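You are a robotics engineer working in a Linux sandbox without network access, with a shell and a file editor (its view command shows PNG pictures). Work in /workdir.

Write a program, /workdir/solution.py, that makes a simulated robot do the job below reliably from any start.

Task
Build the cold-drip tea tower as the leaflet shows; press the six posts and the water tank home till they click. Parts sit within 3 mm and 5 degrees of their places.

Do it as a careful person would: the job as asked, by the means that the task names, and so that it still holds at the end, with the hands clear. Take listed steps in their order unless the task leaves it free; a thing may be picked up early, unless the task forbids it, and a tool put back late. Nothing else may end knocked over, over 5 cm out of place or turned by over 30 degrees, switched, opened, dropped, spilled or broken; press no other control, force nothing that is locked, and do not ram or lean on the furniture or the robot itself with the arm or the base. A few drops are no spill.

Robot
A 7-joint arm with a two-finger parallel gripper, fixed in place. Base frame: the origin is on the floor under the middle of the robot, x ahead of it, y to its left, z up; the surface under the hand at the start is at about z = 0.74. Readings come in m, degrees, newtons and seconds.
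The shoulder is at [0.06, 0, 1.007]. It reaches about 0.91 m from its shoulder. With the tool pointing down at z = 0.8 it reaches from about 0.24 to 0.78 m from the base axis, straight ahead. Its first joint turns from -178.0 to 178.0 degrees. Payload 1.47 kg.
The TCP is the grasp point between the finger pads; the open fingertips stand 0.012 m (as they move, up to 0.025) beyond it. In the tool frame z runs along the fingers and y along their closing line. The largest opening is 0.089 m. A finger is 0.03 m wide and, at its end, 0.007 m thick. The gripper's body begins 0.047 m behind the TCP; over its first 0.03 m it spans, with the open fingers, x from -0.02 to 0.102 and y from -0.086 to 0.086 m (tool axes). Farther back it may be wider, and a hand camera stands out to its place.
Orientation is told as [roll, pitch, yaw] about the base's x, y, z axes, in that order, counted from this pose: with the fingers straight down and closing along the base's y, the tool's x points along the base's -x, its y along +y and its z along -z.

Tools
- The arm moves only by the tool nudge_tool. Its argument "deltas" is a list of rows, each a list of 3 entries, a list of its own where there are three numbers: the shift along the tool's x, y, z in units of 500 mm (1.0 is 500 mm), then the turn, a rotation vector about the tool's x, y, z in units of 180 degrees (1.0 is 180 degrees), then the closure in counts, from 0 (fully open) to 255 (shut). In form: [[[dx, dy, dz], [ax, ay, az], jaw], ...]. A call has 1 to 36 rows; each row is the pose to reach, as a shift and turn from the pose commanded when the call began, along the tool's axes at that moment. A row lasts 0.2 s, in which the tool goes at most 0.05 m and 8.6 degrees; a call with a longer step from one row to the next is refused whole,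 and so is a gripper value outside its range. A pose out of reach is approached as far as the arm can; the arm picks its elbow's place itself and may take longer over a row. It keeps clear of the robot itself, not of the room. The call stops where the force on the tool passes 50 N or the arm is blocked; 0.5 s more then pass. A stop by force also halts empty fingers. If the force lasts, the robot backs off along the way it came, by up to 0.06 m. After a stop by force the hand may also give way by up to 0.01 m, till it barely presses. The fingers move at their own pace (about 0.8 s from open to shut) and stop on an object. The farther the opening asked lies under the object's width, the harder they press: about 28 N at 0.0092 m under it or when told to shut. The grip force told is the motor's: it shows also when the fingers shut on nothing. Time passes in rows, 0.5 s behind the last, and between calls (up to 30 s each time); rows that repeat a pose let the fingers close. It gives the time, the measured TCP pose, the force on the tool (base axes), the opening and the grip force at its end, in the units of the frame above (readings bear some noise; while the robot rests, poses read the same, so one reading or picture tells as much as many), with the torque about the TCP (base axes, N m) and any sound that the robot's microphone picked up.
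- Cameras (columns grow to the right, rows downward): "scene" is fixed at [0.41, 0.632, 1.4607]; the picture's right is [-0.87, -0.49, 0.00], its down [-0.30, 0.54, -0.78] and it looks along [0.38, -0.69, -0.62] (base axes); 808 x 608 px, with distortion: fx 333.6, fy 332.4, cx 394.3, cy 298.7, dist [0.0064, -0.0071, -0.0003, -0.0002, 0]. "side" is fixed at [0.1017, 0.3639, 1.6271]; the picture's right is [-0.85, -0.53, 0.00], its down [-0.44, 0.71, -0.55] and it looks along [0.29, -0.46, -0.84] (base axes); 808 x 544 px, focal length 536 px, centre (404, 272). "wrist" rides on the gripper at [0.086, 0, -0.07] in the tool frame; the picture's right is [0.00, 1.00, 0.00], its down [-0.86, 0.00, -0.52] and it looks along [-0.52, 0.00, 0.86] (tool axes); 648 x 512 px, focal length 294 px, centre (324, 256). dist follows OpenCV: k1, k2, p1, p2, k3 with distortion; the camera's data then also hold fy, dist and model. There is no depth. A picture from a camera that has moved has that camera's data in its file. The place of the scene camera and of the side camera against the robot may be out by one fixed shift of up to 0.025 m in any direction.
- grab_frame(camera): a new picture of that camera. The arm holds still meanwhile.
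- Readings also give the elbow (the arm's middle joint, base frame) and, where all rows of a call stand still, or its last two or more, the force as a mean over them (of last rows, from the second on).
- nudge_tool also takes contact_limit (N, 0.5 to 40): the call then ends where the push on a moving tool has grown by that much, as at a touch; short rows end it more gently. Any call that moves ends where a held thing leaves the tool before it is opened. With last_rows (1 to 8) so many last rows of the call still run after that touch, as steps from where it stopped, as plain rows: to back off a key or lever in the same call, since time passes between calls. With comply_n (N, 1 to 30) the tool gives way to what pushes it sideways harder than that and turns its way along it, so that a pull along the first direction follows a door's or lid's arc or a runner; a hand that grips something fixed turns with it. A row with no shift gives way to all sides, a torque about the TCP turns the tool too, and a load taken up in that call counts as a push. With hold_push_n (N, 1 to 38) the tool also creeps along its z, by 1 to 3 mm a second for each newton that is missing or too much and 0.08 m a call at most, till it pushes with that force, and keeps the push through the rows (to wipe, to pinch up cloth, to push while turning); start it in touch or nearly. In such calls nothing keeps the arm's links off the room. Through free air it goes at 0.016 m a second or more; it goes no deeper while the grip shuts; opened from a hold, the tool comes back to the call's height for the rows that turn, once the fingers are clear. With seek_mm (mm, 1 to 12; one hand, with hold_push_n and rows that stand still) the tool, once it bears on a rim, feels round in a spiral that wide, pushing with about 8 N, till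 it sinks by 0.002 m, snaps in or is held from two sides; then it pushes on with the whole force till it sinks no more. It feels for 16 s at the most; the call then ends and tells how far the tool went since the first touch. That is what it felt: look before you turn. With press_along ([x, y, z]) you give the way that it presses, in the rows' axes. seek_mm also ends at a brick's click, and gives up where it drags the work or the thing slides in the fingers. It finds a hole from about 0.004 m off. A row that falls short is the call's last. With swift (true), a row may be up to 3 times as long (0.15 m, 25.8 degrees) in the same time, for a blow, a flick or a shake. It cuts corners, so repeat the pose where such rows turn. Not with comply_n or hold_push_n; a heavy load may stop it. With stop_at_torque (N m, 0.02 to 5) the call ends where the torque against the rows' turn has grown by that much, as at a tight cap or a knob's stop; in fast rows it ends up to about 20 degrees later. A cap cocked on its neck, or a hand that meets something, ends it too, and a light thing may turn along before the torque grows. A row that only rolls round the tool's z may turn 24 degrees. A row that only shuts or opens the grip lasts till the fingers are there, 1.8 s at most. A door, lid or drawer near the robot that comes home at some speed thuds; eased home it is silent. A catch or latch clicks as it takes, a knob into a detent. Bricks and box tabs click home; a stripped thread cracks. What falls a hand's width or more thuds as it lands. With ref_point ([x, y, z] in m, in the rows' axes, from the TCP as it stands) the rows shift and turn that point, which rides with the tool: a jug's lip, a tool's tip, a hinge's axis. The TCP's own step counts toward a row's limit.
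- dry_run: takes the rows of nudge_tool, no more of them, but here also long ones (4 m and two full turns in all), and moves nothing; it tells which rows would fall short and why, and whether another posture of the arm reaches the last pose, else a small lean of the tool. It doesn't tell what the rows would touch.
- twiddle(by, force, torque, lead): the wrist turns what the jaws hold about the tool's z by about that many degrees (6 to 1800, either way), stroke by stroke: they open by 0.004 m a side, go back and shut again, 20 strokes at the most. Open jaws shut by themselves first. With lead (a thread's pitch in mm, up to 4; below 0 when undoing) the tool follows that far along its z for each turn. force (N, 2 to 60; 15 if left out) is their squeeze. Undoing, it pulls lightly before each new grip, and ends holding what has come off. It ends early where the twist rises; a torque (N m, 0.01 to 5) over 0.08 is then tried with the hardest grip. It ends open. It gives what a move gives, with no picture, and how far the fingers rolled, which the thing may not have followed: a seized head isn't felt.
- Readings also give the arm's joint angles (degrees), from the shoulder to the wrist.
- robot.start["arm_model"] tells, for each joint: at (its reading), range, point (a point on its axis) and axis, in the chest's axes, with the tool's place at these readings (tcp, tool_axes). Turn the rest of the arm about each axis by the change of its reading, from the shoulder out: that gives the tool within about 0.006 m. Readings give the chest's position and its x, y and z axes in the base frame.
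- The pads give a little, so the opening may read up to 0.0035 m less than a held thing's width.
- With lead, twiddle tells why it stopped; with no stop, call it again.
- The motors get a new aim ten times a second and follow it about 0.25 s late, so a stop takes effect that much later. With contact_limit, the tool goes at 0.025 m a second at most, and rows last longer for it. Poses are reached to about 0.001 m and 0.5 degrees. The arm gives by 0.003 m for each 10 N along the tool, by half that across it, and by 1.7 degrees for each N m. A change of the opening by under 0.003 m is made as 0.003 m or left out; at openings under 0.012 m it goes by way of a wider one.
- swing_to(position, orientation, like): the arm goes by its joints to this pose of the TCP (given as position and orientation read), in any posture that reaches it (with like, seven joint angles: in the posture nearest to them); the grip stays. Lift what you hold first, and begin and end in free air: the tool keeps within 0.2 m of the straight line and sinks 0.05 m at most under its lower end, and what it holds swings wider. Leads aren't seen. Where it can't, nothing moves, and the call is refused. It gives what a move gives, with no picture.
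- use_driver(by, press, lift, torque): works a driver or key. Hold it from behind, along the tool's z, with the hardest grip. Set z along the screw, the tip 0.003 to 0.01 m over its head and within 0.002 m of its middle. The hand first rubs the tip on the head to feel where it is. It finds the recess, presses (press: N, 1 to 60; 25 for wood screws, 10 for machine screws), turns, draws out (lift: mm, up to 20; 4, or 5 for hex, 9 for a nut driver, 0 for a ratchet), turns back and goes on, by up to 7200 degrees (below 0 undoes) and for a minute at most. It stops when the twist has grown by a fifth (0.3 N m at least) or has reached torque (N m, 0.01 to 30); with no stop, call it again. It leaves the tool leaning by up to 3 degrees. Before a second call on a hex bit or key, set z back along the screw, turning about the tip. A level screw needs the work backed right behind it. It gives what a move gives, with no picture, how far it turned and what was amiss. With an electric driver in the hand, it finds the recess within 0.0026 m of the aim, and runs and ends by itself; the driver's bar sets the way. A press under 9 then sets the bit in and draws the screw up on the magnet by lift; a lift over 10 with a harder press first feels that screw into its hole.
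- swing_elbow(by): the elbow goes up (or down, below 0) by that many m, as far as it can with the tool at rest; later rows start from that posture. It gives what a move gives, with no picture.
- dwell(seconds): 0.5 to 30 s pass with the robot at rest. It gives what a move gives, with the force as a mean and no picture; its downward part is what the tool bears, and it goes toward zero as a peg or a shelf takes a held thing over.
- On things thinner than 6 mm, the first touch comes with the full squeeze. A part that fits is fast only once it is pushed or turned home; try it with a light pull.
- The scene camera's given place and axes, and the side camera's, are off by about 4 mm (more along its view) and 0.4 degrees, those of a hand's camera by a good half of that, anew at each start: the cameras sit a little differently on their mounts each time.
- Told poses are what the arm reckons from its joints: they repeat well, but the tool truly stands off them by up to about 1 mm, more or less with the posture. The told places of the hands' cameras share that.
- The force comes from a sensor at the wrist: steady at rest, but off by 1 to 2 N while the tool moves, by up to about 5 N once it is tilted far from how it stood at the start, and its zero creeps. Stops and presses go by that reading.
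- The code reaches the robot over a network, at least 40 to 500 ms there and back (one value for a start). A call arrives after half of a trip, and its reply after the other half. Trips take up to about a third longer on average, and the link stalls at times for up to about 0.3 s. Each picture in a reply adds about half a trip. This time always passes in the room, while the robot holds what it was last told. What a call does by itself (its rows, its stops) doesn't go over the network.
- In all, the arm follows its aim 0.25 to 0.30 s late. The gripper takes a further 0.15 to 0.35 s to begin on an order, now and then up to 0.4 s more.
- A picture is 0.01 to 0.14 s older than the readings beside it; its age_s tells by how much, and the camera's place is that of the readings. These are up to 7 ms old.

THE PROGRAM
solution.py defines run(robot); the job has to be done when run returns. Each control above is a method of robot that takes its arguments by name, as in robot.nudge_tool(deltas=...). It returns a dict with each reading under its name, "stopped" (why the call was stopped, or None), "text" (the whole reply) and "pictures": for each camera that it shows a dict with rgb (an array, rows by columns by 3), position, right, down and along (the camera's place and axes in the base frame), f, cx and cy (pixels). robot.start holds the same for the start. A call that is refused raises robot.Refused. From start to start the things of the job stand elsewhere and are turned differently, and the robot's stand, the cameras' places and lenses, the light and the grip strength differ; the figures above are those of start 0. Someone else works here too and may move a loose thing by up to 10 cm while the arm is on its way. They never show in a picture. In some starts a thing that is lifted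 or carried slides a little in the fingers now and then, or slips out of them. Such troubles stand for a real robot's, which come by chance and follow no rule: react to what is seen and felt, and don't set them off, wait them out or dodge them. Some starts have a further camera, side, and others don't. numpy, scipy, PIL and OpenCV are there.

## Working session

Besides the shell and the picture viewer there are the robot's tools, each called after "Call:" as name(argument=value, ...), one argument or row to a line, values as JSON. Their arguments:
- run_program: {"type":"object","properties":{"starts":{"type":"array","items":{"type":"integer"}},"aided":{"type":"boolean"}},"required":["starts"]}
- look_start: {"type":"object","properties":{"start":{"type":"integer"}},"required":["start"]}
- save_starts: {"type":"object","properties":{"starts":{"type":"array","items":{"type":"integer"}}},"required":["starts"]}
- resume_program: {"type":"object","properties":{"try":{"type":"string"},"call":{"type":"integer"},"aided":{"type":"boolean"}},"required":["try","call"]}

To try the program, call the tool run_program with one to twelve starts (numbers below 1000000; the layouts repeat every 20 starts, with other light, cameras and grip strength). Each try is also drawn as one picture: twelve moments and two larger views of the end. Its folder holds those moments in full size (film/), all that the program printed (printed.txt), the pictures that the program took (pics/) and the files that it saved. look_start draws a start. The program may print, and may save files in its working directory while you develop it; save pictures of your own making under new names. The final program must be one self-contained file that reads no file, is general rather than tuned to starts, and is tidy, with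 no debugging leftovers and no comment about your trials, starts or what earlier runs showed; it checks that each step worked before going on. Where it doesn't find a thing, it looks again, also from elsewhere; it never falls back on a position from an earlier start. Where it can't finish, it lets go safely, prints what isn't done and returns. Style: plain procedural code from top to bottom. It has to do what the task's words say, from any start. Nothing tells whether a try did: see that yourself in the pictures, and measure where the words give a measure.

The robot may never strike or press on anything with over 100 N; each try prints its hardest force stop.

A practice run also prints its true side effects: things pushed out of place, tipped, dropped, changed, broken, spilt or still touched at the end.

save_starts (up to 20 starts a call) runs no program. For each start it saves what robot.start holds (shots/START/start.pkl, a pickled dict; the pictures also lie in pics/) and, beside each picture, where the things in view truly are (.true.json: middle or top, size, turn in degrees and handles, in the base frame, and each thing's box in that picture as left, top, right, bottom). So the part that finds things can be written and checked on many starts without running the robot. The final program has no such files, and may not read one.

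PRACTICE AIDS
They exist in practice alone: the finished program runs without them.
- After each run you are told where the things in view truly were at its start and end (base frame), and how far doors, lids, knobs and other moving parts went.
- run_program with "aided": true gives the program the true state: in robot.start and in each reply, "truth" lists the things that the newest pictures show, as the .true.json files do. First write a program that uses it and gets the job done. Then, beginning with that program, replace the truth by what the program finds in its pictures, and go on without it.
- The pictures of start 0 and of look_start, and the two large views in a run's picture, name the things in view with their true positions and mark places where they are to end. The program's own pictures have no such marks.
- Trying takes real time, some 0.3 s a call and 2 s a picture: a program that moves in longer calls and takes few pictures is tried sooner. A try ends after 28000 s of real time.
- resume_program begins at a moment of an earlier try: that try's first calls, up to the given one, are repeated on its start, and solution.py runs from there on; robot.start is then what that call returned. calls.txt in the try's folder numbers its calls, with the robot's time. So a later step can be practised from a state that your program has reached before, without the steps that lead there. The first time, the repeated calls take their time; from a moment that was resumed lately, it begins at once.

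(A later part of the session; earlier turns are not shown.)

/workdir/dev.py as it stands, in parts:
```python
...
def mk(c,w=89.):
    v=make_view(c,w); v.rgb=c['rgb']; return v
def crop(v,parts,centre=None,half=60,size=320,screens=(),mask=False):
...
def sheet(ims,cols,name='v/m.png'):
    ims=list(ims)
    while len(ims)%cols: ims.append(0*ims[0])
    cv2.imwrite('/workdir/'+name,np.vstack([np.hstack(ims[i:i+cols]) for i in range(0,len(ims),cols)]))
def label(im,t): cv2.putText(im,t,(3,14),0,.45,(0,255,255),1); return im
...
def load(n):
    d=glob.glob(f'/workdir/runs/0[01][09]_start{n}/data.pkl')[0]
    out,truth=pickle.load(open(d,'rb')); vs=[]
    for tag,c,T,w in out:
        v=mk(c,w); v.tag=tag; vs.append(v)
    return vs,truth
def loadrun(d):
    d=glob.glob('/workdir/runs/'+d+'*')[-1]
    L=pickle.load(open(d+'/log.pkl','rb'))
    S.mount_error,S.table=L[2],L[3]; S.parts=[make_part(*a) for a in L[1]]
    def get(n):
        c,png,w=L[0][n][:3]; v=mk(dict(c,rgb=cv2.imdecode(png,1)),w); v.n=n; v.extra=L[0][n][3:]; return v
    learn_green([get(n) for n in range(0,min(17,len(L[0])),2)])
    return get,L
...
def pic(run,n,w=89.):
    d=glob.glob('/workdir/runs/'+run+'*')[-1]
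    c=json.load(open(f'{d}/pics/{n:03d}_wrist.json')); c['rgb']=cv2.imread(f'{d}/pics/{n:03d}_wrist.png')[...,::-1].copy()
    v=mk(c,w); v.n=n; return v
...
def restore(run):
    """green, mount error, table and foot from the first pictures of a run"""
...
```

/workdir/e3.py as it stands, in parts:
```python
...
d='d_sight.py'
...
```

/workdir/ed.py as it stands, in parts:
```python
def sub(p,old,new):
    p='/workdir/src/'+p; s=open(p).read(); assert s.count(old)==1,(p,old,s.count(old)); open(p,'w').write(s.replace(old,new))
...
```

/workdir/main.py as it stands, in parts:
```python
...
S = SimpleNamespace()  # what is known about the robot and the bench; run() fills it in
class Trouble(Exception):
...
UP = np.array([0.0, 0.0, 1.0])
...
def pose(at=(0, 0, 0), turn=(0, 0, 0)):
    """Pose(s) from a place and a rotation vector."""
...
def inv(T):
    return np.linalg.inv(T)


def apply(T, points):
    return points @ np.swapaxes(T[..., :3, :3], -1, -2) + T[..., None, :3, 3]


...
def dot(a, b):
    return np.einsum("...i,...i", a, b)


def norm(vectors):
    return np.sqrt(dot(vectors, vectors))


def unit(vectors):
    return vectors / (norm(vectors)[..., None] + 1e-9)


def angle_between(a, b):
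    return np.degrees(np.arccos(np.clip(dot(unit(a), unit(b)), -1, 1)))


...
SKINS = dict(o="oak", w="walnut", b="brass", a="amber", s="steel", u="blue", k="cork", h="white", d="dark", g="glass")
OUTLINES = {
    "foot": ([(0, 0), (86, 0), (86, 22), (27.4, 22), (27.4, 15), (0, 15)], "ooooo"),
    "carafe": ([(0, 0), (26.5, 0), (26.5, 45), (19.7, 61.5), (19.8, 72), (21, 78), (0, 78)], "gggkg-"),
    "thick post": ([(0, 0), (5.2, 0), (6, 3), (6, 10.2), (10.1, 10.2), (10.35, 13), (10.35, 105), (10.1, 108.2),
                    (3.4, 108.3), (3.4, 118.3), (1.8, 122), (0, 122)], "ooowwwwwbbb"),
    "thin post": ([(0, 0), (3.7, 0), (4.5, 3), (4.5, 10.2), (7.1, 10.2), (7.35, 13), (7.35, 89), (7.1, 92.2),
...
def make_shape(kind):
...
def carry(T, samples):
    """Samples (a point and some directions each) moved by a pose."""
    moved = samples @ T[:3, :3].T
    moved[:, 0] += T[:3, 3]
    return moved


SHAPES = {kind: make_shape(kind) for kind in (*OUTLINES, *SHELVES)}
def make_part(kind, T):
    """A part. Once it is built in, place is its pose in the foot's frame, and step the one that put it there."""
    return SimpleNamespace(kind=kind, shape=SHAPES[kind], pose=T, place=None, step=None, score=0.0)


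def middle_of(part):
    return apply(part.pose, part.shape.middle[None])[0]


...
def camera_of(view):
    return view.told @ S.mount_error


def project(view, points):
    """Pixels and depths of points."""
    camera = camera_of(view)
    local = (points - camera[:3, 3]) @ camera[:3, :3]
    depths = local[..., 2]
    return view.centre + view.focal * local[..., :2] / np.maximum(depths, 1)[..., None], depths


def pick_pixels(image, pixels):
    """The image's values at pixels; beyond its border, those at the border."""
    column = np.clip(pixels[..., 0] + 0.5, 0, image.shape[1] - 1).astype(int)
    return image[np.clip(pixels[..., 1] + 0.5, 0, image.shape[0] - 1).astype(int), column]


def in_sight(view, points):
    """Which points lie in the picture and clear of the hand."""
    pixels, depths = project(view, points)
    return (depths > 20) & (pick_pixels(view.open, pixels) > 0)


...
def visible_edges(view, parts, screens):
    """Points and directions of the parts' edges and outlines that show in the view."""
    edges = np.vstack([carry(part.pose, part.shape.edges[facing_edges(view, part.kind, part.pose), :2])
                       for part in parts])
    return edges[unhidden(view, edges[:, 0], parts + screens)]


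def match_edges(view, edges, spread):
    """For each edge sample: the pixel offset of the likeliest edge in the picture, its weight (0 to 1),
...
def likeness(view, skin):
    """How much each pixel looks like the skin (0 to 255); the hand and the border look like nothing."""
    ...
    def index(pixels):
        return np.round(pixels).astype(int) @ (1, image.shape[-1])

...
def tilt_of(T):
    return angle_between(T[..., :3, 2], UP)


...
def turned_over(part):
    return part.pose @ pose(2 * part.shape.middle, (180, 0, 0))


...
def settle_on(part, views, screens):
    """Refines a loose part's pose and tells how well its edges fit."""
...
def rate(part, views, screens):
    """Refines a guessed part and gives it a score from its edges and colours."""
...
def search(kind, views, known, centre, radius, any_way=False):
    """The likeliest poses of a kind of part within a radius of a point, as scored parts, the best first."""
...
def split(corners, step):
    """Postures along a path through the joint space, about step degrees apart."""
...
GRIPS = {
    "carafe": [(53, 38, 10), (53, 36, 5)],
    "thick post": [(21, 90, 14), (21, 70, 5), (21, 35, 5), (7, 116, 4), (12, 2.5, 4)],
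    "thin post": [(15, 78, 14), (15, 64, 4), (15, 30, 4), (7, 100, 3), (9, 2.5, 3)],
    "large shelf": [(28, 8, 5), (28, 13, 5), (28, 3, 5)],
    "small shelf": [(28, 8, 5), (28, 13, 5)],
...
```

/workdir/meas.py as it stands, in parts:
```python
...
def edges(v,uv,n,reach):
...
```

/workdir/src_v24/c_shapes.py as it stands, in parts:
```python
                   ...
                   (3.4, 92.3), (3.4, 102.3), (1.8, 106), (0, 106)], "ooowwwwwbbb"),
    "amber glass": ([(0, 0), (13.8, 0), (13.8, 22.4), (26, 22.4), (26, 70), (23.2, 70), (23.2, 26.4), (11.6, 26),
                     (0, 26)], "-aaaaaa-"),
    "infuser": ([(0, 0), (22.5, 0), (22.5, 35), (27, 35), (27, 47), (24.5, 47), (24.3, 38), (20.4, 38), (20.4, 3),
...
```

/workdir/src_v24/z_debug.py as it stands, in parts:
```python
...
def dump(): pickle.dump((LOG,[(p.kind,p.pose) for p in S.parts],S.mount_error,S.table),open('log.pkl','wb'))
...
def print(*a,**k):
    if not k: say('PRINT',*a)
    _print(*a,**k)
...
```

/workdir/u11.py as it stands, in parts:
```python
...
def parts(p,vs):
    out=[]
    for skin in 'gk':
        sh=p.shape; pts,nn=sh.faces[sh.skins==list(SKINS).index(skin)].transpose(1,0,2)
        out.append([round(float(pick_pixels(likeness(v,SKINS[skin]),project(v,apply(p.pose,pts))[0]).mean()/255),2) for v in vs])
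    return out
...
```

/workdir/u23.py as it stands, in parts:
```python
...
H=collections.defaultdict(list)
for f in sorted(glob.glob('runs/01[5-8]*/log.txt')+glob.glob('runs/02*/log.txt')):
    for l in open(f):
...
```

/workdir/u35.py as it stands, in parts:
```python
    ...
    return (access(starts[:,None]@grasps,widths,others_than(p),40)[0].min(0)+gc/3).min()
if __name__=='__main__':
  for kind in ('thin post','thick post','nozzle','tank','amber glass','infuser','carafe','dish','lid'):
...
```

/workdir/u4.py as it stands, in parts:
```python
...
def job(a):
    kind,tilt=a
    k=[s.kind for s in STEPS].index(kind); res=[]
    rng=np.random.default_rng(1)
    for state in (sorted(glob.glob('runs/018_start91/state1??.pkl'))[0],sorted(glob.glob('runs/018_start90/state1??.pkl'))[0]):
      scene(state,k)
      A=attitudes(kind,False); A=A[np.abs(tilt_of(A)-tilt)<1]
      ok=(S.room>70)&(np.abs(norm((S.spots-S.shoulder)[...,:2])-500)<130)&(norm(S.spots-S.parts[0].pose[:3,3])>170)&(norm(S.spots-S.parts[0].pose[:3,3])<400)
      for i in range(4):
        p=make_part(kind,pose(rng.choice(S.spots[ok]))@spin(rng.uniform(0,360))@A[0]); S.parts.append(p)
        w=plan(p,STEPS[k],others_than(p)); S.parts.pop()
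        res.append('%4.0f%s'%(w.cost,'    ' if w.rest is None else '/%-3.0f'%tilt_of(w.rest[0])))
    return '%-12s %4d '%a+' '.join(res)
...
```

View /workdir/v/m.png

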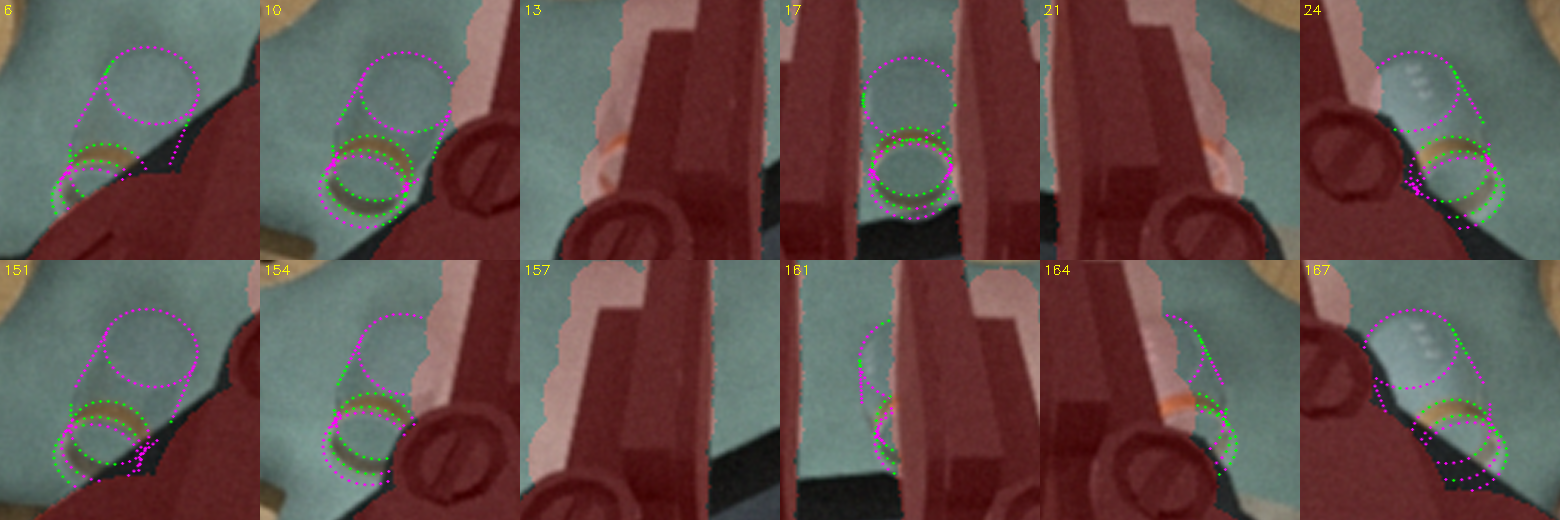

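```bash
cd /workdir; export OMP_NUM_THREADS=1 OPENBLAS_NUM_THREADS=1; nproc; cat > u44.py <<'E'
from dev import *
import re
from multiprocessing import Pool
def bare_share(part,views):
    out=[]
    for view in views:
        faces=carry(part.pose,part.shape.faces[part.shape.skins!=list(SKINS).index('g')][:600])
        rays=unit(camera_of(view)[:3,3]-faces[:,0])
        pts=faces[(dot(rays,faces[:,1])>0.3)&in_sight(view,faces[:,0]),0]
        if len(pts)>10: out.append((pick_pixels(likeness(view,'bench'),project(view,pts)[0])>128).mean())
    return out
def one(d):
    get,L=loadrun(os.path.basename(d)); rows=[]
    for l in open(d+'/log.txt'):
        m=re.search(r'inspect (.*) [\d.-]+->([\d.]+) moved .* tilt (\d+) \[(.*)\] \[(\d+), (\d+)\] ERR \[(.*)\] tilt (\d+)/(\d+)',l)
        if not m: continue
        kind=m.group(1); a,b=int(m.group(5)),int(m.group(6)); e=norm(np.array(m.group(7).split(),float))
        if b+1>=len(L[0]) or e>4 or float(m.group(2))<.3: continue
        mid=np.array(m.group(4).split(),float)
        st=[make_part(k,T) for k,T,pl in L[0][b+1][3]]
        c=[p for p in st if p.kind==kind and norm(middle_of(p)-mid)<2]
        if not c: continue
        p=c[0]; vs=[get(a),get(b)]; others=[o for o in st if o is not p]
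        tilt=tilt_of(p.pose)
        if tilt<10 and 'post' in kind and len([r for r in rows if r[1]==kind])>1: continue
        sc=rate(p,vs,others); right=bare_share(p,vs); best=(0,[0])
        if tilt>10:
            for dz in (-12,-6,0,6,12):
                r=make_part(kind,turned_over(p)@pose(dz*UP)); s=rate(r,vs,others)
                if s>best[0] and angle_between(r.pose[:3,2],p.pose[:3,2])>90: best=(s,bare_share(r,vs))
        rows.append((os.path.basename(d),kind,a,tilt,sc,right,best))
    return rows
if __name__=='__main__':
    ds=[d for d in sorted(glob.glob('runs/0[12]*')) if os.path.exists(d+'/log.pkl') and 'runs/018'<d<'runs/026']
    with Pool(4) as P: R=sum(P.map(one,ds,1),[])
    pickle.dump(R,open('v/bare.pkl','wb'))
    for k in GRIPS:
        r=[x for x in R if x[1]==k and x[5]]
        print(k,len(r),'right bare mean pct',np.percentile([np.mean(x[5]) for x in r],(50,90,97,100)),'max',np.percentile([np.max(x[5]) for x in r],(50,90,97,100)))
        for x in sorted([x for x in r if x[6][0]],key=lambda x:x[4]-x[6][0])[:4]: print('    ',x[0],x[2],'tilt %.0f right %.2f'%(x[3],x[4]),np.array(x[5]),'rev %.2f'%x[6][0],np.array(x[6][1]))
E
time python u44.py
```

```text
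1
carafe 90 right bare mean pct [0. 0. 0. 0.] max [0. 0. 0. 0.]
     019_start84 36 tilt 90 right 0.54 [0. 0.] rev 0.30 [0.   0.03]
     020_start70 48 tilt 90 right 0.45 [0. 0.] rev 0.19 [0.   0.15]
     020_start70 46 tilt 89 right 0.50 [0. 0.] rev 0.21 [1.   0.47]
thick post 100 right bare mean pct [0. 0. 0. 0.] max [0. 0. 0. 0.]
     024_start156 58 tilt 91 right 0.52 [0. 0.] rev 0.45 [0. 0.]
     019_start86 103 tilt 91 right 0.44 [0. 0.] rev 0.33 [0.02 0.  ]
     019_start86 42 tilt 89 right 0.52 [0. 0.] rev 0.39 [0. 0.]
     019_start86 100 tilt 88 right 0.47 [0. 0.] rev 0.34 [0.   0.03]
thin post 124 right bare mean pct [0.   0.   0.   0.01] max [0.   0.   0.   0.02]
     019_start86 212 tilt 17 right 0.56 [0. 0.] rev 0.45 [0. 0.]
     024_start159 161 tilt 90 right 0.63 [0. 0.] rev 0.51 [0. 0.]
     019_start86 139 tilt 18 right 0.60 [0. 0.] rev 0.48 [0. 0.]
     019_start86 175 tilt 18 right 0.57 [0. 0.] rev 0.44 [0. 0.]
large shelf 16 right bare mean pct [0. 0. 0. 0.] max [0. 0. 0. 0.]
     020_start72 64 tilt 180 right 0.70 [0. 0.] rev 0.39 [0.1  0.13]
small shelf 11 right bare mean pct [0. 0. 0. 0.] max [0. 0. 0. 0.]
amber glass 111 right bare mean pct [0. 0. 0. 0.] max [0. 0. 0. 0.]
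     022_start125 63 tilt 84 right 0.46 [0. 0.] rev 0.48 [0. 0.]
     024_start159 75 tilt 89 right 0.44 [0. 0.] rev 0.43 [0.1  0.03]
     018_start90 37 tilt 89 right 0.47 [0. 0.] rev 0.44 [0.07 0.05]
     018_start90 71 tilt 89 right 0.47 [0. 0.] rev 0.43 [0.08 0.03]
infuser 48 right bare mean pct [0.12 0.16 0.17 0.43] max [0.14 0.18 0.2  0.49]
     024_start146 120 tilt 81 right 0.49 [0.01 0.18] rev 0.45 [0.02 0.15]
     024_start146 91 tilt 81 right 0.46 [0.01 0.14] rev 0.40 [0.08 0.12]
     024_start146 142 tilt 81 right 0.51 [0.08 0.02] rev 0.44 [0.06 0.04]
     024_start146 93 tilt 81 right 0.50 [0.05 0.02] rev 0.41 [0.08 0.06]
dish 52 right bare mean pct [0. 0. 0. 0.] max [0. 0. 0. 0.]
     018_start93 87 tilt 171 right 0.64 [0. 0.] rev 0.59 [0.   0.13]
     024_start159 146 tilt 40 right 0.79 [0. 0.] rev 0.63 [0. 0.]
nozzle 47 right bare mean pct [0.   0.03 0.03 0.03] max [0.01 0.05 0.06 0.06]
     018_start80 308 tilt 91 right 0.64 [0. 0.] rev 0.56 [0.07 0.14]
     018_start80 302 tilt 90 right 0.69 [0.01 0.  ] rev 0.59 [0.12 0.07]
     018_start80 305 tilt 90 right 0.65 [0. 0.] rev 0.55 [0.07 0.12]
     018_start80 333 tilt 90 right 0.67 [0. 0.] rev 0.57 [0.18 0.07]
tank 129 right bare mean pct [0. 0. 0. 0.] max [0. 0. 0. 0.]
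     021_start106 124 tilt 90 right 0.41 [0. 0.] rev 0.29 [0.62 0.44]
     019_start96 620 tilt 90 right 0.44 [0. 0.] rev 0.32 [0.2  0.09]
     020_start93 150 tilt 90 right 0.49 [0. 0.] rev 0.36 [0.97 0.  ]
     025_start149 35 tilt 90 right 0.46 [0. 0.] rev 0.33 [0.62 0.69]
lid 40 right bare mean pct [0. 0. 0. 0.] max [0. 0. 0. 0.]
real	2m34.583s
user	4m57.604s
sys	0m4.368s
```

```bash
cd /workdir; export OMP_NUM_THREADS=1 OPENBLAS_NUM_THREADS=1; cat > u45.py <<'E'
# collects verified close looks: kind, pose, others, two views
from dev import *
import re
out=[]
for d in [d for d in sorted(glob.glob('runs/0[12]*')) if os.path.exists(d+'/log.pkl') and 'runs/015'<d<'runs/026']:
    get,L=loadrun(os.path.basename(d)); seen=[]
    for l in open(d+'/log.txt'):
        m=re.search(r'inspect (.*) [\d.-]+->([\d.]+) moved .* tilt (\d+) \[(.*)\] \[(\d+), (\d+)\] ERR \[(.*)\] tilt (\d+)/(\d+)',l)
        if not m: continue
        kind=m.group(1); a,b=int(m.group(5)),int(m.group(6)); e=norm(np.array(m.group(7).split(),float))
        if b+1>=len(L[0]) or e>4.5 or float(m.group(2))<.3: continue
        mid=np.array(m.group(4).split(),float); st=L[0][b+1][3]
        c=[i for i,(k,T,pl) in enumerate(st) if k==kind and norm(middle_of(make_part(k,T))-mid)<2]
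        if not c: continue
        T=st[c[0]][1]; lying=tilt_of(T)>10
        if sum(s[0]==kind and (norm(s[1]-mid)<5 or not lying) for s in seen)>=(2 if lying else 1): continue
        seen.append((kind,mid))
        out.append(dict(run=os.path.basename(d),n=a,kind=kind,pose=T,others=[s for i,s in enumerate(st) if i!=c[0]],views=[L[0][n][:3] for n in (a,b)],green=S.green,mount=S.mount_error,table=S.table,ttilt=int(m.group(9))))
pickle.dump(out,open('v/looks.pkl','wb'))
from collections import Counter
print(Counter((o['kind'],bool(tilt_of(o['pose'])>10)) for o in out))
E
python u45.py; cat >> dev.py <<'E'
def look(o):
    S.green,S.mount_error,S.table=o['green'],o['mount'],o['table']; S.parts=[]
    for k,T,pl in o['others']: S.parts.append(make_part(k,T)); S.parts[-1].place=pl
    vs=[mk(dict(c,rgb=cv2.imdecode(png,1)),w) for c,png,w in o['views']]
    return make_part(o['kind'],o['pose']),vs,list(S.parts)
E
cat > u46.py <<'E'
from dev import *
from collections import defaultdict
O=pickle.load(open('v/looks.pkl','rb'))
for kind in ('amber glass','infuser'):
  acc=defaultdict(list); ims=[]
  for o in O:
    if o['kind']!=kind: continue
    p,vs,others=look(o); ly=tilt_of(p.pose)>10
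    for v in vs:
        e=visible_edges(v,[p],others)
        if not len(e): continue
        w=match_edges(v,e,.7)[1]; loc=carry(inv(p.pose),e)
        for l,ww in zip(loc,w):
            ring=abs(l[1,2])<.01
            acc[(round(float(norm(l[0,:2])),1),round(float(l[0,2]),1) if ring else 'side',bool(ly))].append(ww)
    if ly and kind=='amber glass': ims+=[label(crop(v,[p],half=50,size=260,screens=others),o['run'][:12]+' %d'%o['n']) for v in vs]
  print(kind)
  for k in sorted(acc,key=str): print('  ',k,len(acc[k]),'%.2f'%np.mean(acc[k]))
  if ims: sheet(ims[:24],6)
E
python u46.py
```

```text
Counter({('tank', True): 100, ('thick post', False): 46, ('thin post', False): 46, ('carafe', False): 46, ('infuser', False): 42, ('amber glass', False): 41, ('dish', False): 41, ('lid', False): 37, ('nozzle', False): 33, ('thin post', True): 28, ('amber glass', True): 20, ('large shelf', False): 15, ('thick post', True): 15, ('nozzle', True): 15, ('small shelf', False): 11, ('carafe', True): 3, ('large shelf', True): 3, ('infuser', True): 3, ('dish', True): 2})
amber glass
   (11.6, 26.0, False) 577 0.43
   (11.6, 26.0, True) 52 0.06
   (13.8, 'side', False) 10 0.00
   (13.8, 'side', True) 409 0.49
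   (13.8, 0.0, False) 266 0.54
   (13.8, 0.0, True) 674 0.37
   (13.8, 22.4, True) 358 0.50
   (23.2, 'side', False) 317 0.76
   (23.2, 'side', True) 14 0.45
   (23.2, 26.4, False) 978 0.70
   (23.2, 26.4, True) 68 0.10
   (23.2, 70.0, False) 3034 0.55
   (23.2, 70.0, True) 497 0.31
   (26.0, 'side', False) 1968 0.41
   (26.0, 'side', True) 935 0.55
   (26.0, 22.4, False) 1450 0.37
   (26.0, 22.4, True) 1140 0.48
   (26.0, 70.0, False) 3362 0.74
   (26.0, 70.0, True) 920 0.55
infuser
   (20.4, 'side', False) 324 0.72
   (20.4, 3.0, False) 937 0.29
   (20.4, 3.0, True) 10 0.45
   (20.4, 38.0, False) 2241 0.68
   (20.4, 38.0, True) 56 0.26
   (22.5, 'side', False) 658 0.70
   (22.5, 'side', True) 102 0.66
   (22.5, 0.0, False) 1336 0.20
   (22.5, 0.0, True) 177 0.32
   (22.5, 35.0, True) 76 0.47
   (24.3, 'side', False) 55 0.57
   (24.3, 38.0, False) 1761 0.76
   (24.3, 38.0, True) 33 0.18
   (24.4, 'side', False) 155 0.65
   (24.5, 'side', False) 168 0.77
   (24.5, 'side', True) 4 0.25
   (24.5, 47.0, False) 3276 0.86
   (24.5, 47.0, True) 107 0.39
   (27.0, 'side', False) 504 0.67
   (27.0, 'side', True) 36 0.29
   (27.0, 35.0, False) 1555 0.38
   (27.0, 35.0, True) 161 0.54
   (27.0, 47.0, False) 3612 0.89
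   (27.0, 47.0, True) 165 0.50
```

View /workdir/v/m.png

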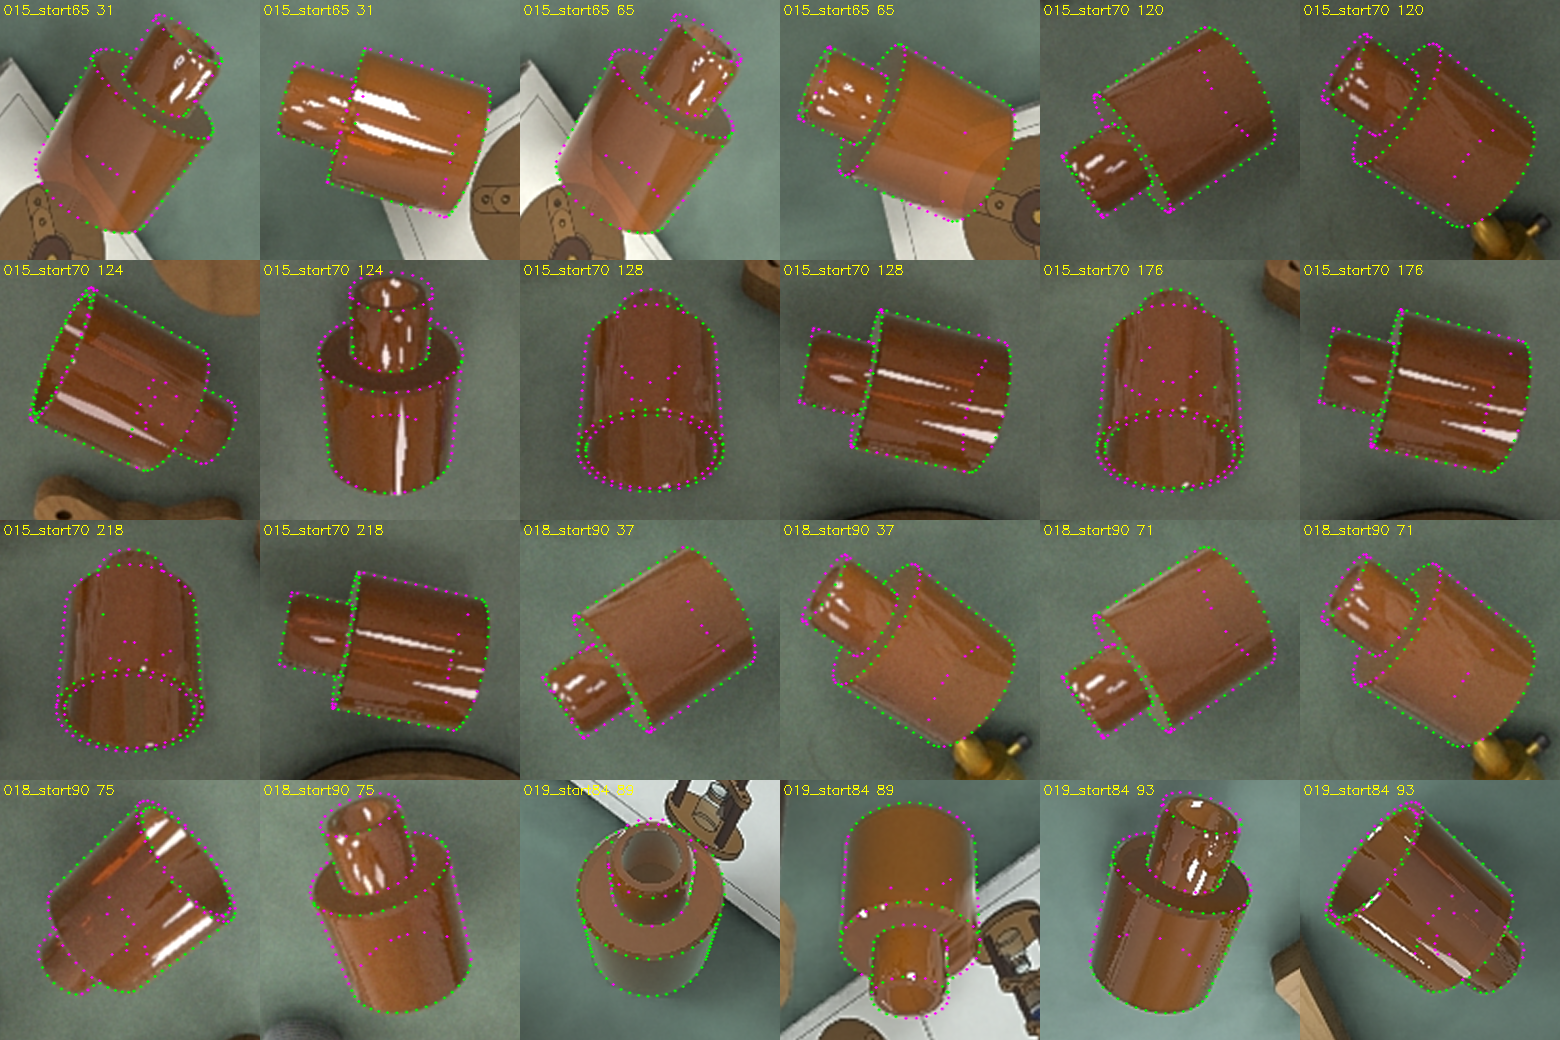

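```bash
cd /workdir; export OMP_NUM_THREADS=1 OPENBLAS_NUM_THREADS=1; cat > u47.py <<'E'
from dev import *
O=pickle.load(open('v/looks.pkl','rb'))
L=[o for o in O if o['kind']=='amber glass' and tilt_of(o['pose'])>10]
data=[]
for o in L:
    p,vs,others=look(o); data.append((o,p.pose,vs))
base=OUTLINES['amber glass']
for tip,ch,r,R in ((13.8,.01,13.8,26),(12.5,2,13.8,26),(12,3,13.8,26),(11.5,4,13.8,26),(12,5,13.8,26),(12.5,4,13.8,26),(12,3,13.5,26),(12,3,14.1,26),(12,3,13.8,25.7)):
    OUTLINES['amber glass']=([(0,0),(tip,0),(r,ch),(r,22.4),(R,22.4),(R,70),*base[0][5:]],'-aaaaaaa-')
    SHAPES['amber glass']=make_shape('amber glass'); W=[];A=[]
    for o,T,vs in data:
        S.green,S.mount_error,S.table=o['green'],o['mount'],o['table']
        p=make_part('amber glass',T); A.append(settle_on(p,vs,[]))
        for v in vs:
            e=visible_edges(v,[p],[]); w=match_edges(v,e,.7)[1]; z=apply(inv(p.pose),e[:,0])[:,2]; W+=list(w[z<8])
    print(tip,ch,r,R,'tip fit %.3f n %d all %.3f'%(np.mean(W),len(W),np.mean(A)))
E
python u47.py
```

```text
13.8 0.01 13.8 26 tip fit 0.369 n 891 all 0.458
12.5 2 13.8 26 tip fit 0.425 n 1252 all 0.465
12 3 13.8 26 tip fit 0.458 n 1156 all 0.475
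11.5 4 13.8 26 tip fit 0.444 n 1206 all 0.470
12 5 13.8 26 tip fit 0.583 n 798 all 0.493
12.5 4 13.8 26 tip fit 0.531 n 825 all 0.487
12 3 13.5 26 tip fit 0.463 n 1131 all 0.474
12 3 14.1 26 tip fit 0.447 n 1158 all 0.469
12 3 13.8 25.7 tip fit 0.453 n 1154 all 0.484
```

```bash
cd /workdir; export OMP_NUM_THREADS=1 OPENBLAS_NUM_THREADS=1; sed -i 's/^for tip,ch,r,R in .*/for tip,ch,r,R in ((11.6,5,13.8,26),(12,4.2,13.8,26),(12,6,13.8,26),(11.6,7,13.8,26),(12.3,5,13.8,26),(12,5,13.8,25.7),(12,5,13.8,25.4),(12,5,13.5,25.7),(11.2,6,13.8,25.7)):/' u47.py; python u47.py
```

```text
11.6 5 13.8 26 tip fit 0.578 n 768 all 0.491
12 4.2 13.8 26 tip fit 0.583 n 794 all 0.493
12 6 13.8 26 tip fit 0.578 n 803 all 0.491
11.6 7 13.8 26 tip fit 0.550 n 703 all 0.487
12.3 5 13.8 26 tip fit 0.556 n 803 all 0.490
12 5 13.8 25.7 tip fit 0.586 n 796 all 0.506
12 5 13.8 25.4 tip fit 0.606 n 796 all 0.531
12 5 13.5 25.7 tip fit 0.600 n 802 all 0.510
11.2 6 13.8 25.7 tip fit 0.544 n 736 all 0.501
```

```bash
cd /workdir; export OMP_NUM_THREADS=1 OPENBLAS_NUM_THREADS=1; cat > u47.py <<'E'
from dev import *
O=pickle.load(open('v/looks.pkl','rb'))
L=[o for o in O if o['kind']=='amber glass']
data=[]
for o in L:
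    p,vs,others=look(o); data.append((o,p.pose,vs))
for R,Rt,ri,h in ((26,26,23.2,70),(25.4,25.4,23.2,70),(25.4,25.8,23.2,70),(25,25.6,23.2,70),(25.1,25.1,23.2,70),(25.4,25.4,22.8,70),(25.4,25.4,23.6,70),(25.4,25.4,23.2,69.5),(25.4,25.4,23.2,70.5)):
    OUTLINES['amber glass']=([(0,0),(12,0),(13.8,5),(13.8,22.4),(R,22.4),(Rt,h),(ri,h),(ri,26.4),(11.6,26),(0,26)],'-aaaaaaa-')
    SHAPES['amber glass']=make_shape('amber glass'); A={True:[],False:[]}; Z=[]
    for o,T,vs in data:
        S.green,S.mount_error,S.table=o['green'],o['mount'],o['table']
        p=make_part('amber glass',T); A[bool(tilt_of(T)>10)].append(settle_on(p,vs,[]))
        if tilt_of(T)<10: Z.append(p.pose[2,3]-S.table)
    print(R,Rt,ri,h,'lying %.3f standing %.3f z %.2f sd %.2f'%(np.mean(A[True]),np.mean(A[False]),np.median(Z),np.std(Z)))
E
python u47.py
```

```text
26 26 23.2 70 lying 0.493 standing 0.571 z -0.28 sd 0.25
25.4 25.4 23.2 70 lying 0.531 standing 0.550 z -0.07 sd 0.22
25.4 25.8 23.2 70 lying 0.515 standing 0.599 z -0.24 sd 0.22
25 25.6 23.2 70 lying 0.541 standing 0.573 z -0.32 sd 0.21
25.1 25.1 23.2 70 lying 0.545 standing 0.505 z -0.03 sd 0.27
25.4 25.4 22.8 70 lying 0.532 standing 0.524 z 0.12 sd 0.24
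25.4 25.4 23.6 70 lying 0.523 standing 0.524 z -0.20 sd 0.30
25.4 25.4 23.2 69.5 lying 0.521 standing 0.550 z 0.24 sd 0.22
25.4 25.4 23.2 70.5 lying 0.519 standing 0.536 z -0.37 sd 0.24
```

```bash
cd /workdir; export OMP_NUM_THREADS=1 OPENBLAS_NUM_THREADS=1; python - <<'E'
from ed import *
sub('src/c_shapes.py','''([(0, 0), (13.8, 0), (13.8, 22.4), (26, 22.4), (26, 70), (23.2, 70), (23.2, 26.4), (11.6, 26),
                     (0, 26)], "-aaaaaa-"),''','''([(0, 0), (12, 0), (13.8, 5), (13.8, 22.4), (25.2, 22.4), (25.8, 70), (23.2, 70), (23.2, 26.4),
                     (11.6, 26), (0, 26)], "-aaaaaaa-"),''')
E
cat > u48.py <<'E'
from dev import *
O=pickle.load(open('v/looks.pkl','rb'))
def ends(p,vs,others,share=.25):
    H=p.shape.edges[:,0,2].max(); W=[];Z=[]
    for v in vs:
        e=visible_edges(v,[p],others)
        if len(e): W+=list(match_edges(v,e,1)[1]); Z+=list(apply(inv(p.pose),e[:,0])[:,2]/H)
    W,Z=np.array(W),np.array(Z)
    if not len(W): return np.zeros(2)
    return np.array([(W[m].sum()+3*W.mean())/(m.sum()+3)/W.mean() for m in (Z<share,Z>1-share)])
def test(tag,p,vs,others):
    sc=rate(p,vs,others); best=(0,None)
    for dz in (-12,-6,0,6,12):
        r=make_part(p.kind,turned_over(p)@pose(dz*UP)); s=rate(r,vs,others)
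        if s>best[0] and angle_between(r.pose[:3,2],p.pose[:3,2])>90: best=(s,r)
    sh=.25 if 'post' not in p.kind else .11
    print('%-11s %-18s tilt %3.0f right %.2f'%(p.kind,tag,tilt_of(p.pose),sc),ends(p,vs,others,sh),'rev %.2f'%best[0],ends(best[1],vs,others,sh) if best[0] else '')
run='026_start1013'; sv=restore(run); vs=[pic(run,n,74) for n in (486,490)]
p=[p for p in search('amber glass',vs,[],np.array([743,332,780.]),130) if p.pose[0,2]<0][0]; test('1013',p,vs,[])
for o in sorted(O,key=lambda o:o['kind']):
    if 30<tilt_of(o['pose'])<150 and o['kind'] in ('amber glass','infuser','nozzle','thin post','thick post'):
        test(o['run']+' %d'%o['n'],*look(o))
E
python u48.py
```

```text
amber glass 1013               tilt  89 right 0.52 [1.02 1.01] rev 0.54 [0.22 1.29]
amber glass 015_start65 31     tilt  83 right 0.49 [0.93 0.98] rev 0.47 [0.49 1.04]
amber glass 015_start65 65     tilt  84 right 0.42 [0.78 1.01] rev 0.43 [0.72 0.94]
amber glass 015_start70 120    tilt  89 right 0.56 [0.9  1.13] rev 0.49 [0.32 1.  ]
amber glass 015_start70 124    tilt  90 right 0.50 [0.71 1.22] rev 0.43 [0.15 1.11]
amber glass 015_start70 128    tilt  90 right 0.51 [0.95 0.95] rev 0.48 [0.3  1.37]
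amber glass 015_start70 176    tilt  90 right 0.53 [1.1  0.98] rev 0.48 [0.22 1.4 ]
amber glass 015_start70 218    tilt  87 right 0.54 [1.13 0.93] rev 0.49 [0.26 1.37]
amber glass 018_start90 37     tilt  89 right 0.47 [0.88 1.15] rev 0.44 [0.28 0.97]
amber glass 018_start90 71     tilt  89 right 0.47 [0.86 1.2 ] rev 0.43 [0.27 1.01]
amber glass 018_start90 75     tilt  89 right 0.50 [0.84 1.06] rev 0.42 [0.17 1.06]
amber glass 019_start84 93     tilt  89 right 0.56 [0.87 1.01] rev 0.48 [0.11 1.18]
amber glass 020_start70 39     tilt  89 right 0.54 [0.92 1.12] rev 0.50 [0.27 0.98]
amber glass 020_start70 78     tilt  89 right 0.55 [0.9  1.15] rev 0.49 [0.34 1.  ]
amber glass 020_start70 82     tilt  89 right 0.51 [0.8  1.05] rev 0.42 [0.14 1.06]
amber glass 022_start123 82    tilt  89 right 0.47 [1.15 1.09] rev 0.40 [0.36 1.16]
amber glass 022_start125 63    tilt  84 right 0.46 [0.86 1.03] rev 0.48 [0.66 0.93]
amber glass 024_start159 75    tilt  89 right 0.44 [1.02 1.04] rev 0.43 [0.12 1.12]
amber glass 024_start159 77    tilt  90 right 0.53 [1.11 0.97] rev 0.35 [0.12 1.18]
amber glass 024_start159 105   tilt  90 right 0.49 [1.   0.99] rev 0.40 [0.2  1.16]
infuser     024_start146 89    tilt  78 right 0.46 [0.82 0.9 ] rev 0.30 [1.39 0.92]
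infuser     024_start146 91    tilt  81 right 0.46 [0.79 1.02] rev 0.40 [1.14 0.9 ]
infuser     024_start146 115   tilt  91 right 0.51 [0.82 0.95] rev 0.52 [0.85 1.07]
nozzle      018_start80 274    tilt  90 right 0.69 [0.76 1.28] rev 0.56 [0.17 1.25]
nozzle      018_start80 277    tilt  91 right 0.65 [0.78 1.22] rev 0.54 [0.3  1.15]
nozzle      018_start90 121    tilt  89 right 0.61 [0.84 1.28] rev 0.44 [0.49 0.97]
nozzle      018_start90 125    tilt  89 right 0.60 [0.95 1.  ] rev 0.41 [0.71 1.06]
nozzle      019_start84 139    tilt  89 right 0.71 [0.93 1.15] rev 0.38 [1.11 0.71]
nozzle      019_start84 170    tilt  62 right 0.76 [1.04 1.  ] rev 0.50 [0.11 1.44]
nozzle      020_start104 109   tilt  90 right 0.67 [0.93 1.13] rev 0.38 [1.19 0.72]
nozzle      020_start70 128    tilt  89 right 0.59 [0.84 1.23] rev 0.44 [0.41 0.96]
nozzle      020_start70 132    tilt  90 right 0.70 [0.86 1.14] rev 0.53 [0.2 1.2]
nozzle      024_start144 146   tilt  89 right 0.71 [0.87 1.12] rev 0.43 [0.95 0.6 ]
nozzle      024_start144 149   tilt  90 right 0.74 [0.77 1.12] rev 0.39 [0.4  0.74]
nozzle      024_start144 151   tilt  90 right 0.70 [0.88 1.11] rev 0.58 [0.3  1.23]
nozzle      024_start159 194   tilt  90 right 0.72 [1.07 1.07] rev 0.53 [0.17 1.43]
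nozzle      025_start149 29    tilt  62 right 0.69 [0.9  1.12] rev 0.48 [0.51 1.26]
thick post  015_start72 52     tilt 107 right 0.48 [0.95 1.  ] rev 0.36 [1.16 0.56]
thick post  015_start72 76     tilt 106 right 0.57 [1.06 0.94] rev 0.45 [0.84 0.32]
thick post  018_start80 90     tilt  90 right 0.63 [0.92 0.88] rev 0.47 [0.83 0.53]
thick post  018_start80 93     tilt  90 right 0.66 [0.91 0.84] rev 0.49 [0.77 0.64]
thick post  018_start91 44     tilt  90 right 0.60 [1.1  0.82] rev 0.42 [0.76 0.57]
thick post  019_start84 63     tilt  90 right 0.54 [0.95 0.98] rev 0.43 [1.03 0.67]
thick post  019_start86 42     tilt  89 right 0.52 [0.96 0.95] rev 0.39 [0.98 0.83]
thick post  019_start86 45     tilt  90 right 0.60 [0.99 0.95] rev 0.44 [0.61 0.48]
thick post  019_start86 100    tilt  88 right 0.47 [0.9  1.15] rev 0.34 [0.89 0.75]
thick post  019_start86 103    tilt  90 right 0.44 [0.94 1.03] rev 0.33 [0.71 0.78]
thick post  023_start139 48    tilt  90 right 0.65 [1.07 0.92] rev 0.48 [0.86 0.64]
thick post  023_start139 62    tilt  90 right 0.52 [0.88 0.9 ] rev 0.38 [0.66 0.76]
thick post  024_start156 58    tilt  91 right 0.52 [0.84 0.83] rev 0.45 [0.88 0.58]
thick post  024_start156 66    tilt  90 right 0.62 [0.93 0.84] rev 0.47 [0.73 0.62]
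thick post  024_start156 78    tilt  90 right 0.56 [0.87 0.98] rev 0.41 [0.93 0.38]
thin post   018_start80 235    tilt  90 right 0.65 [0.99 0.83] rev 0.47 [0.63 0.9 ]
thin post   018_start91 104    tilt  90 right 0.69 [1.02 1.02] rev 0.49 [0.89 0.68]
thin post   019_start86 137    tilt  90 right 0.63 [0.95 0.85] rev 0.47 [0.7  0.57]
thin post   019_start86 341    tilt  90 right 0.69 [0.89 0.9 ] rev 0.50 [0.88 0.45]
thin post   024_start144 114   tilt  91 right 0.63 [0.94 0.99] rev 0.48 [1.   0.58]
thin post   024_start144 122   tilt  90 right 0.64 [0.94 0.78] rev 0.43 [0.8  0.71]
thin post   024_start149 134   tilt  90 right 0.51 [0.98 0.8 ] rev 0.35 [1.05 0.64]
thin post   024_start149 136   tilt  90 right 0.53 [1.07 0.8 ] rev 0.36 [1.   0.55]
thin post   024_start151 102   tilt  91 right 0.62 [1.01 0.89] rev 0.48 [0.72 0.61]
thin post   024_start151 113   tilt  90 right 0.64 [0.92 0.87] rev 0.47 [1.06 0.56]
thin post   024_start151 115   tilt  90 right 0.67 [0.95 0.91] rev 0.48 [0.65 0.78]
thin post   024_start151 125   tilt  91 right 0.65 [0.96 0.82] rev 0.45 [0.78 0.66]
thin post   024_start151 129   tilt  91 right 0.68 [1.04 0.79] rev 0.46 [0.8  0.68]
thin post   024_start151 193   tilt  90 right 0.69 [0.99 0.83] rev 0.45 [0.79 0.72]
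thin post   024_start156 165   tilt  90 right 0.60 [0.93 0.86] rev 0.44 [0.74 0.7 ]
thin post   024_start156 168   tilt  90 right 0.55 [0.95 0.83] rev 0.41 [0.89 0.78]
thin post   024_start156 170   tilt  90 right 0.60 [0.88 0.85] rev 0.39 [0.75 0.58]
thin post   024_start159 161   tilt  90 right 0.63 [0.93 0.96] rev 0.51 [1.   0.73]
thin post   024_start159 169   tilt  90 right 0.68 [0.83 0.98] rev 0.49 [0.72 0.66]
thin post   024_start159 172   tilt  90 right 0.70 [0.86 1.04] rev 0.49 [0.71 0.62]
thin post   024_start159 174   tilt  90 right 0.69 [0.86 1.12] rev 0.48 [0.91 0.49]
thin post   025_start149 4     tilt  91 right 0.53 [1.1  0.95] rev 0.39 [0.88 0.69]
thin post   025_start149 14    tilt  91 right 0.62 [0.98 0.89] rev 0.42 [1.06 0.39]Traceback (most recent call last):
  File "<stdin>", line 2, in <module>
  File "/workdir/ed.py", line 2, in sub
    p='/workdir/src/'+p; s=open(p).read(); assert s.count(old)==1,(p,old,s.count(old)); open(p,'w').write(s.replace(old,new))
                           ~~~~^^^
FileNotFoundError: [Errno 2] No such file or directory: '/workdir/src/src/c_shapes.py'
```

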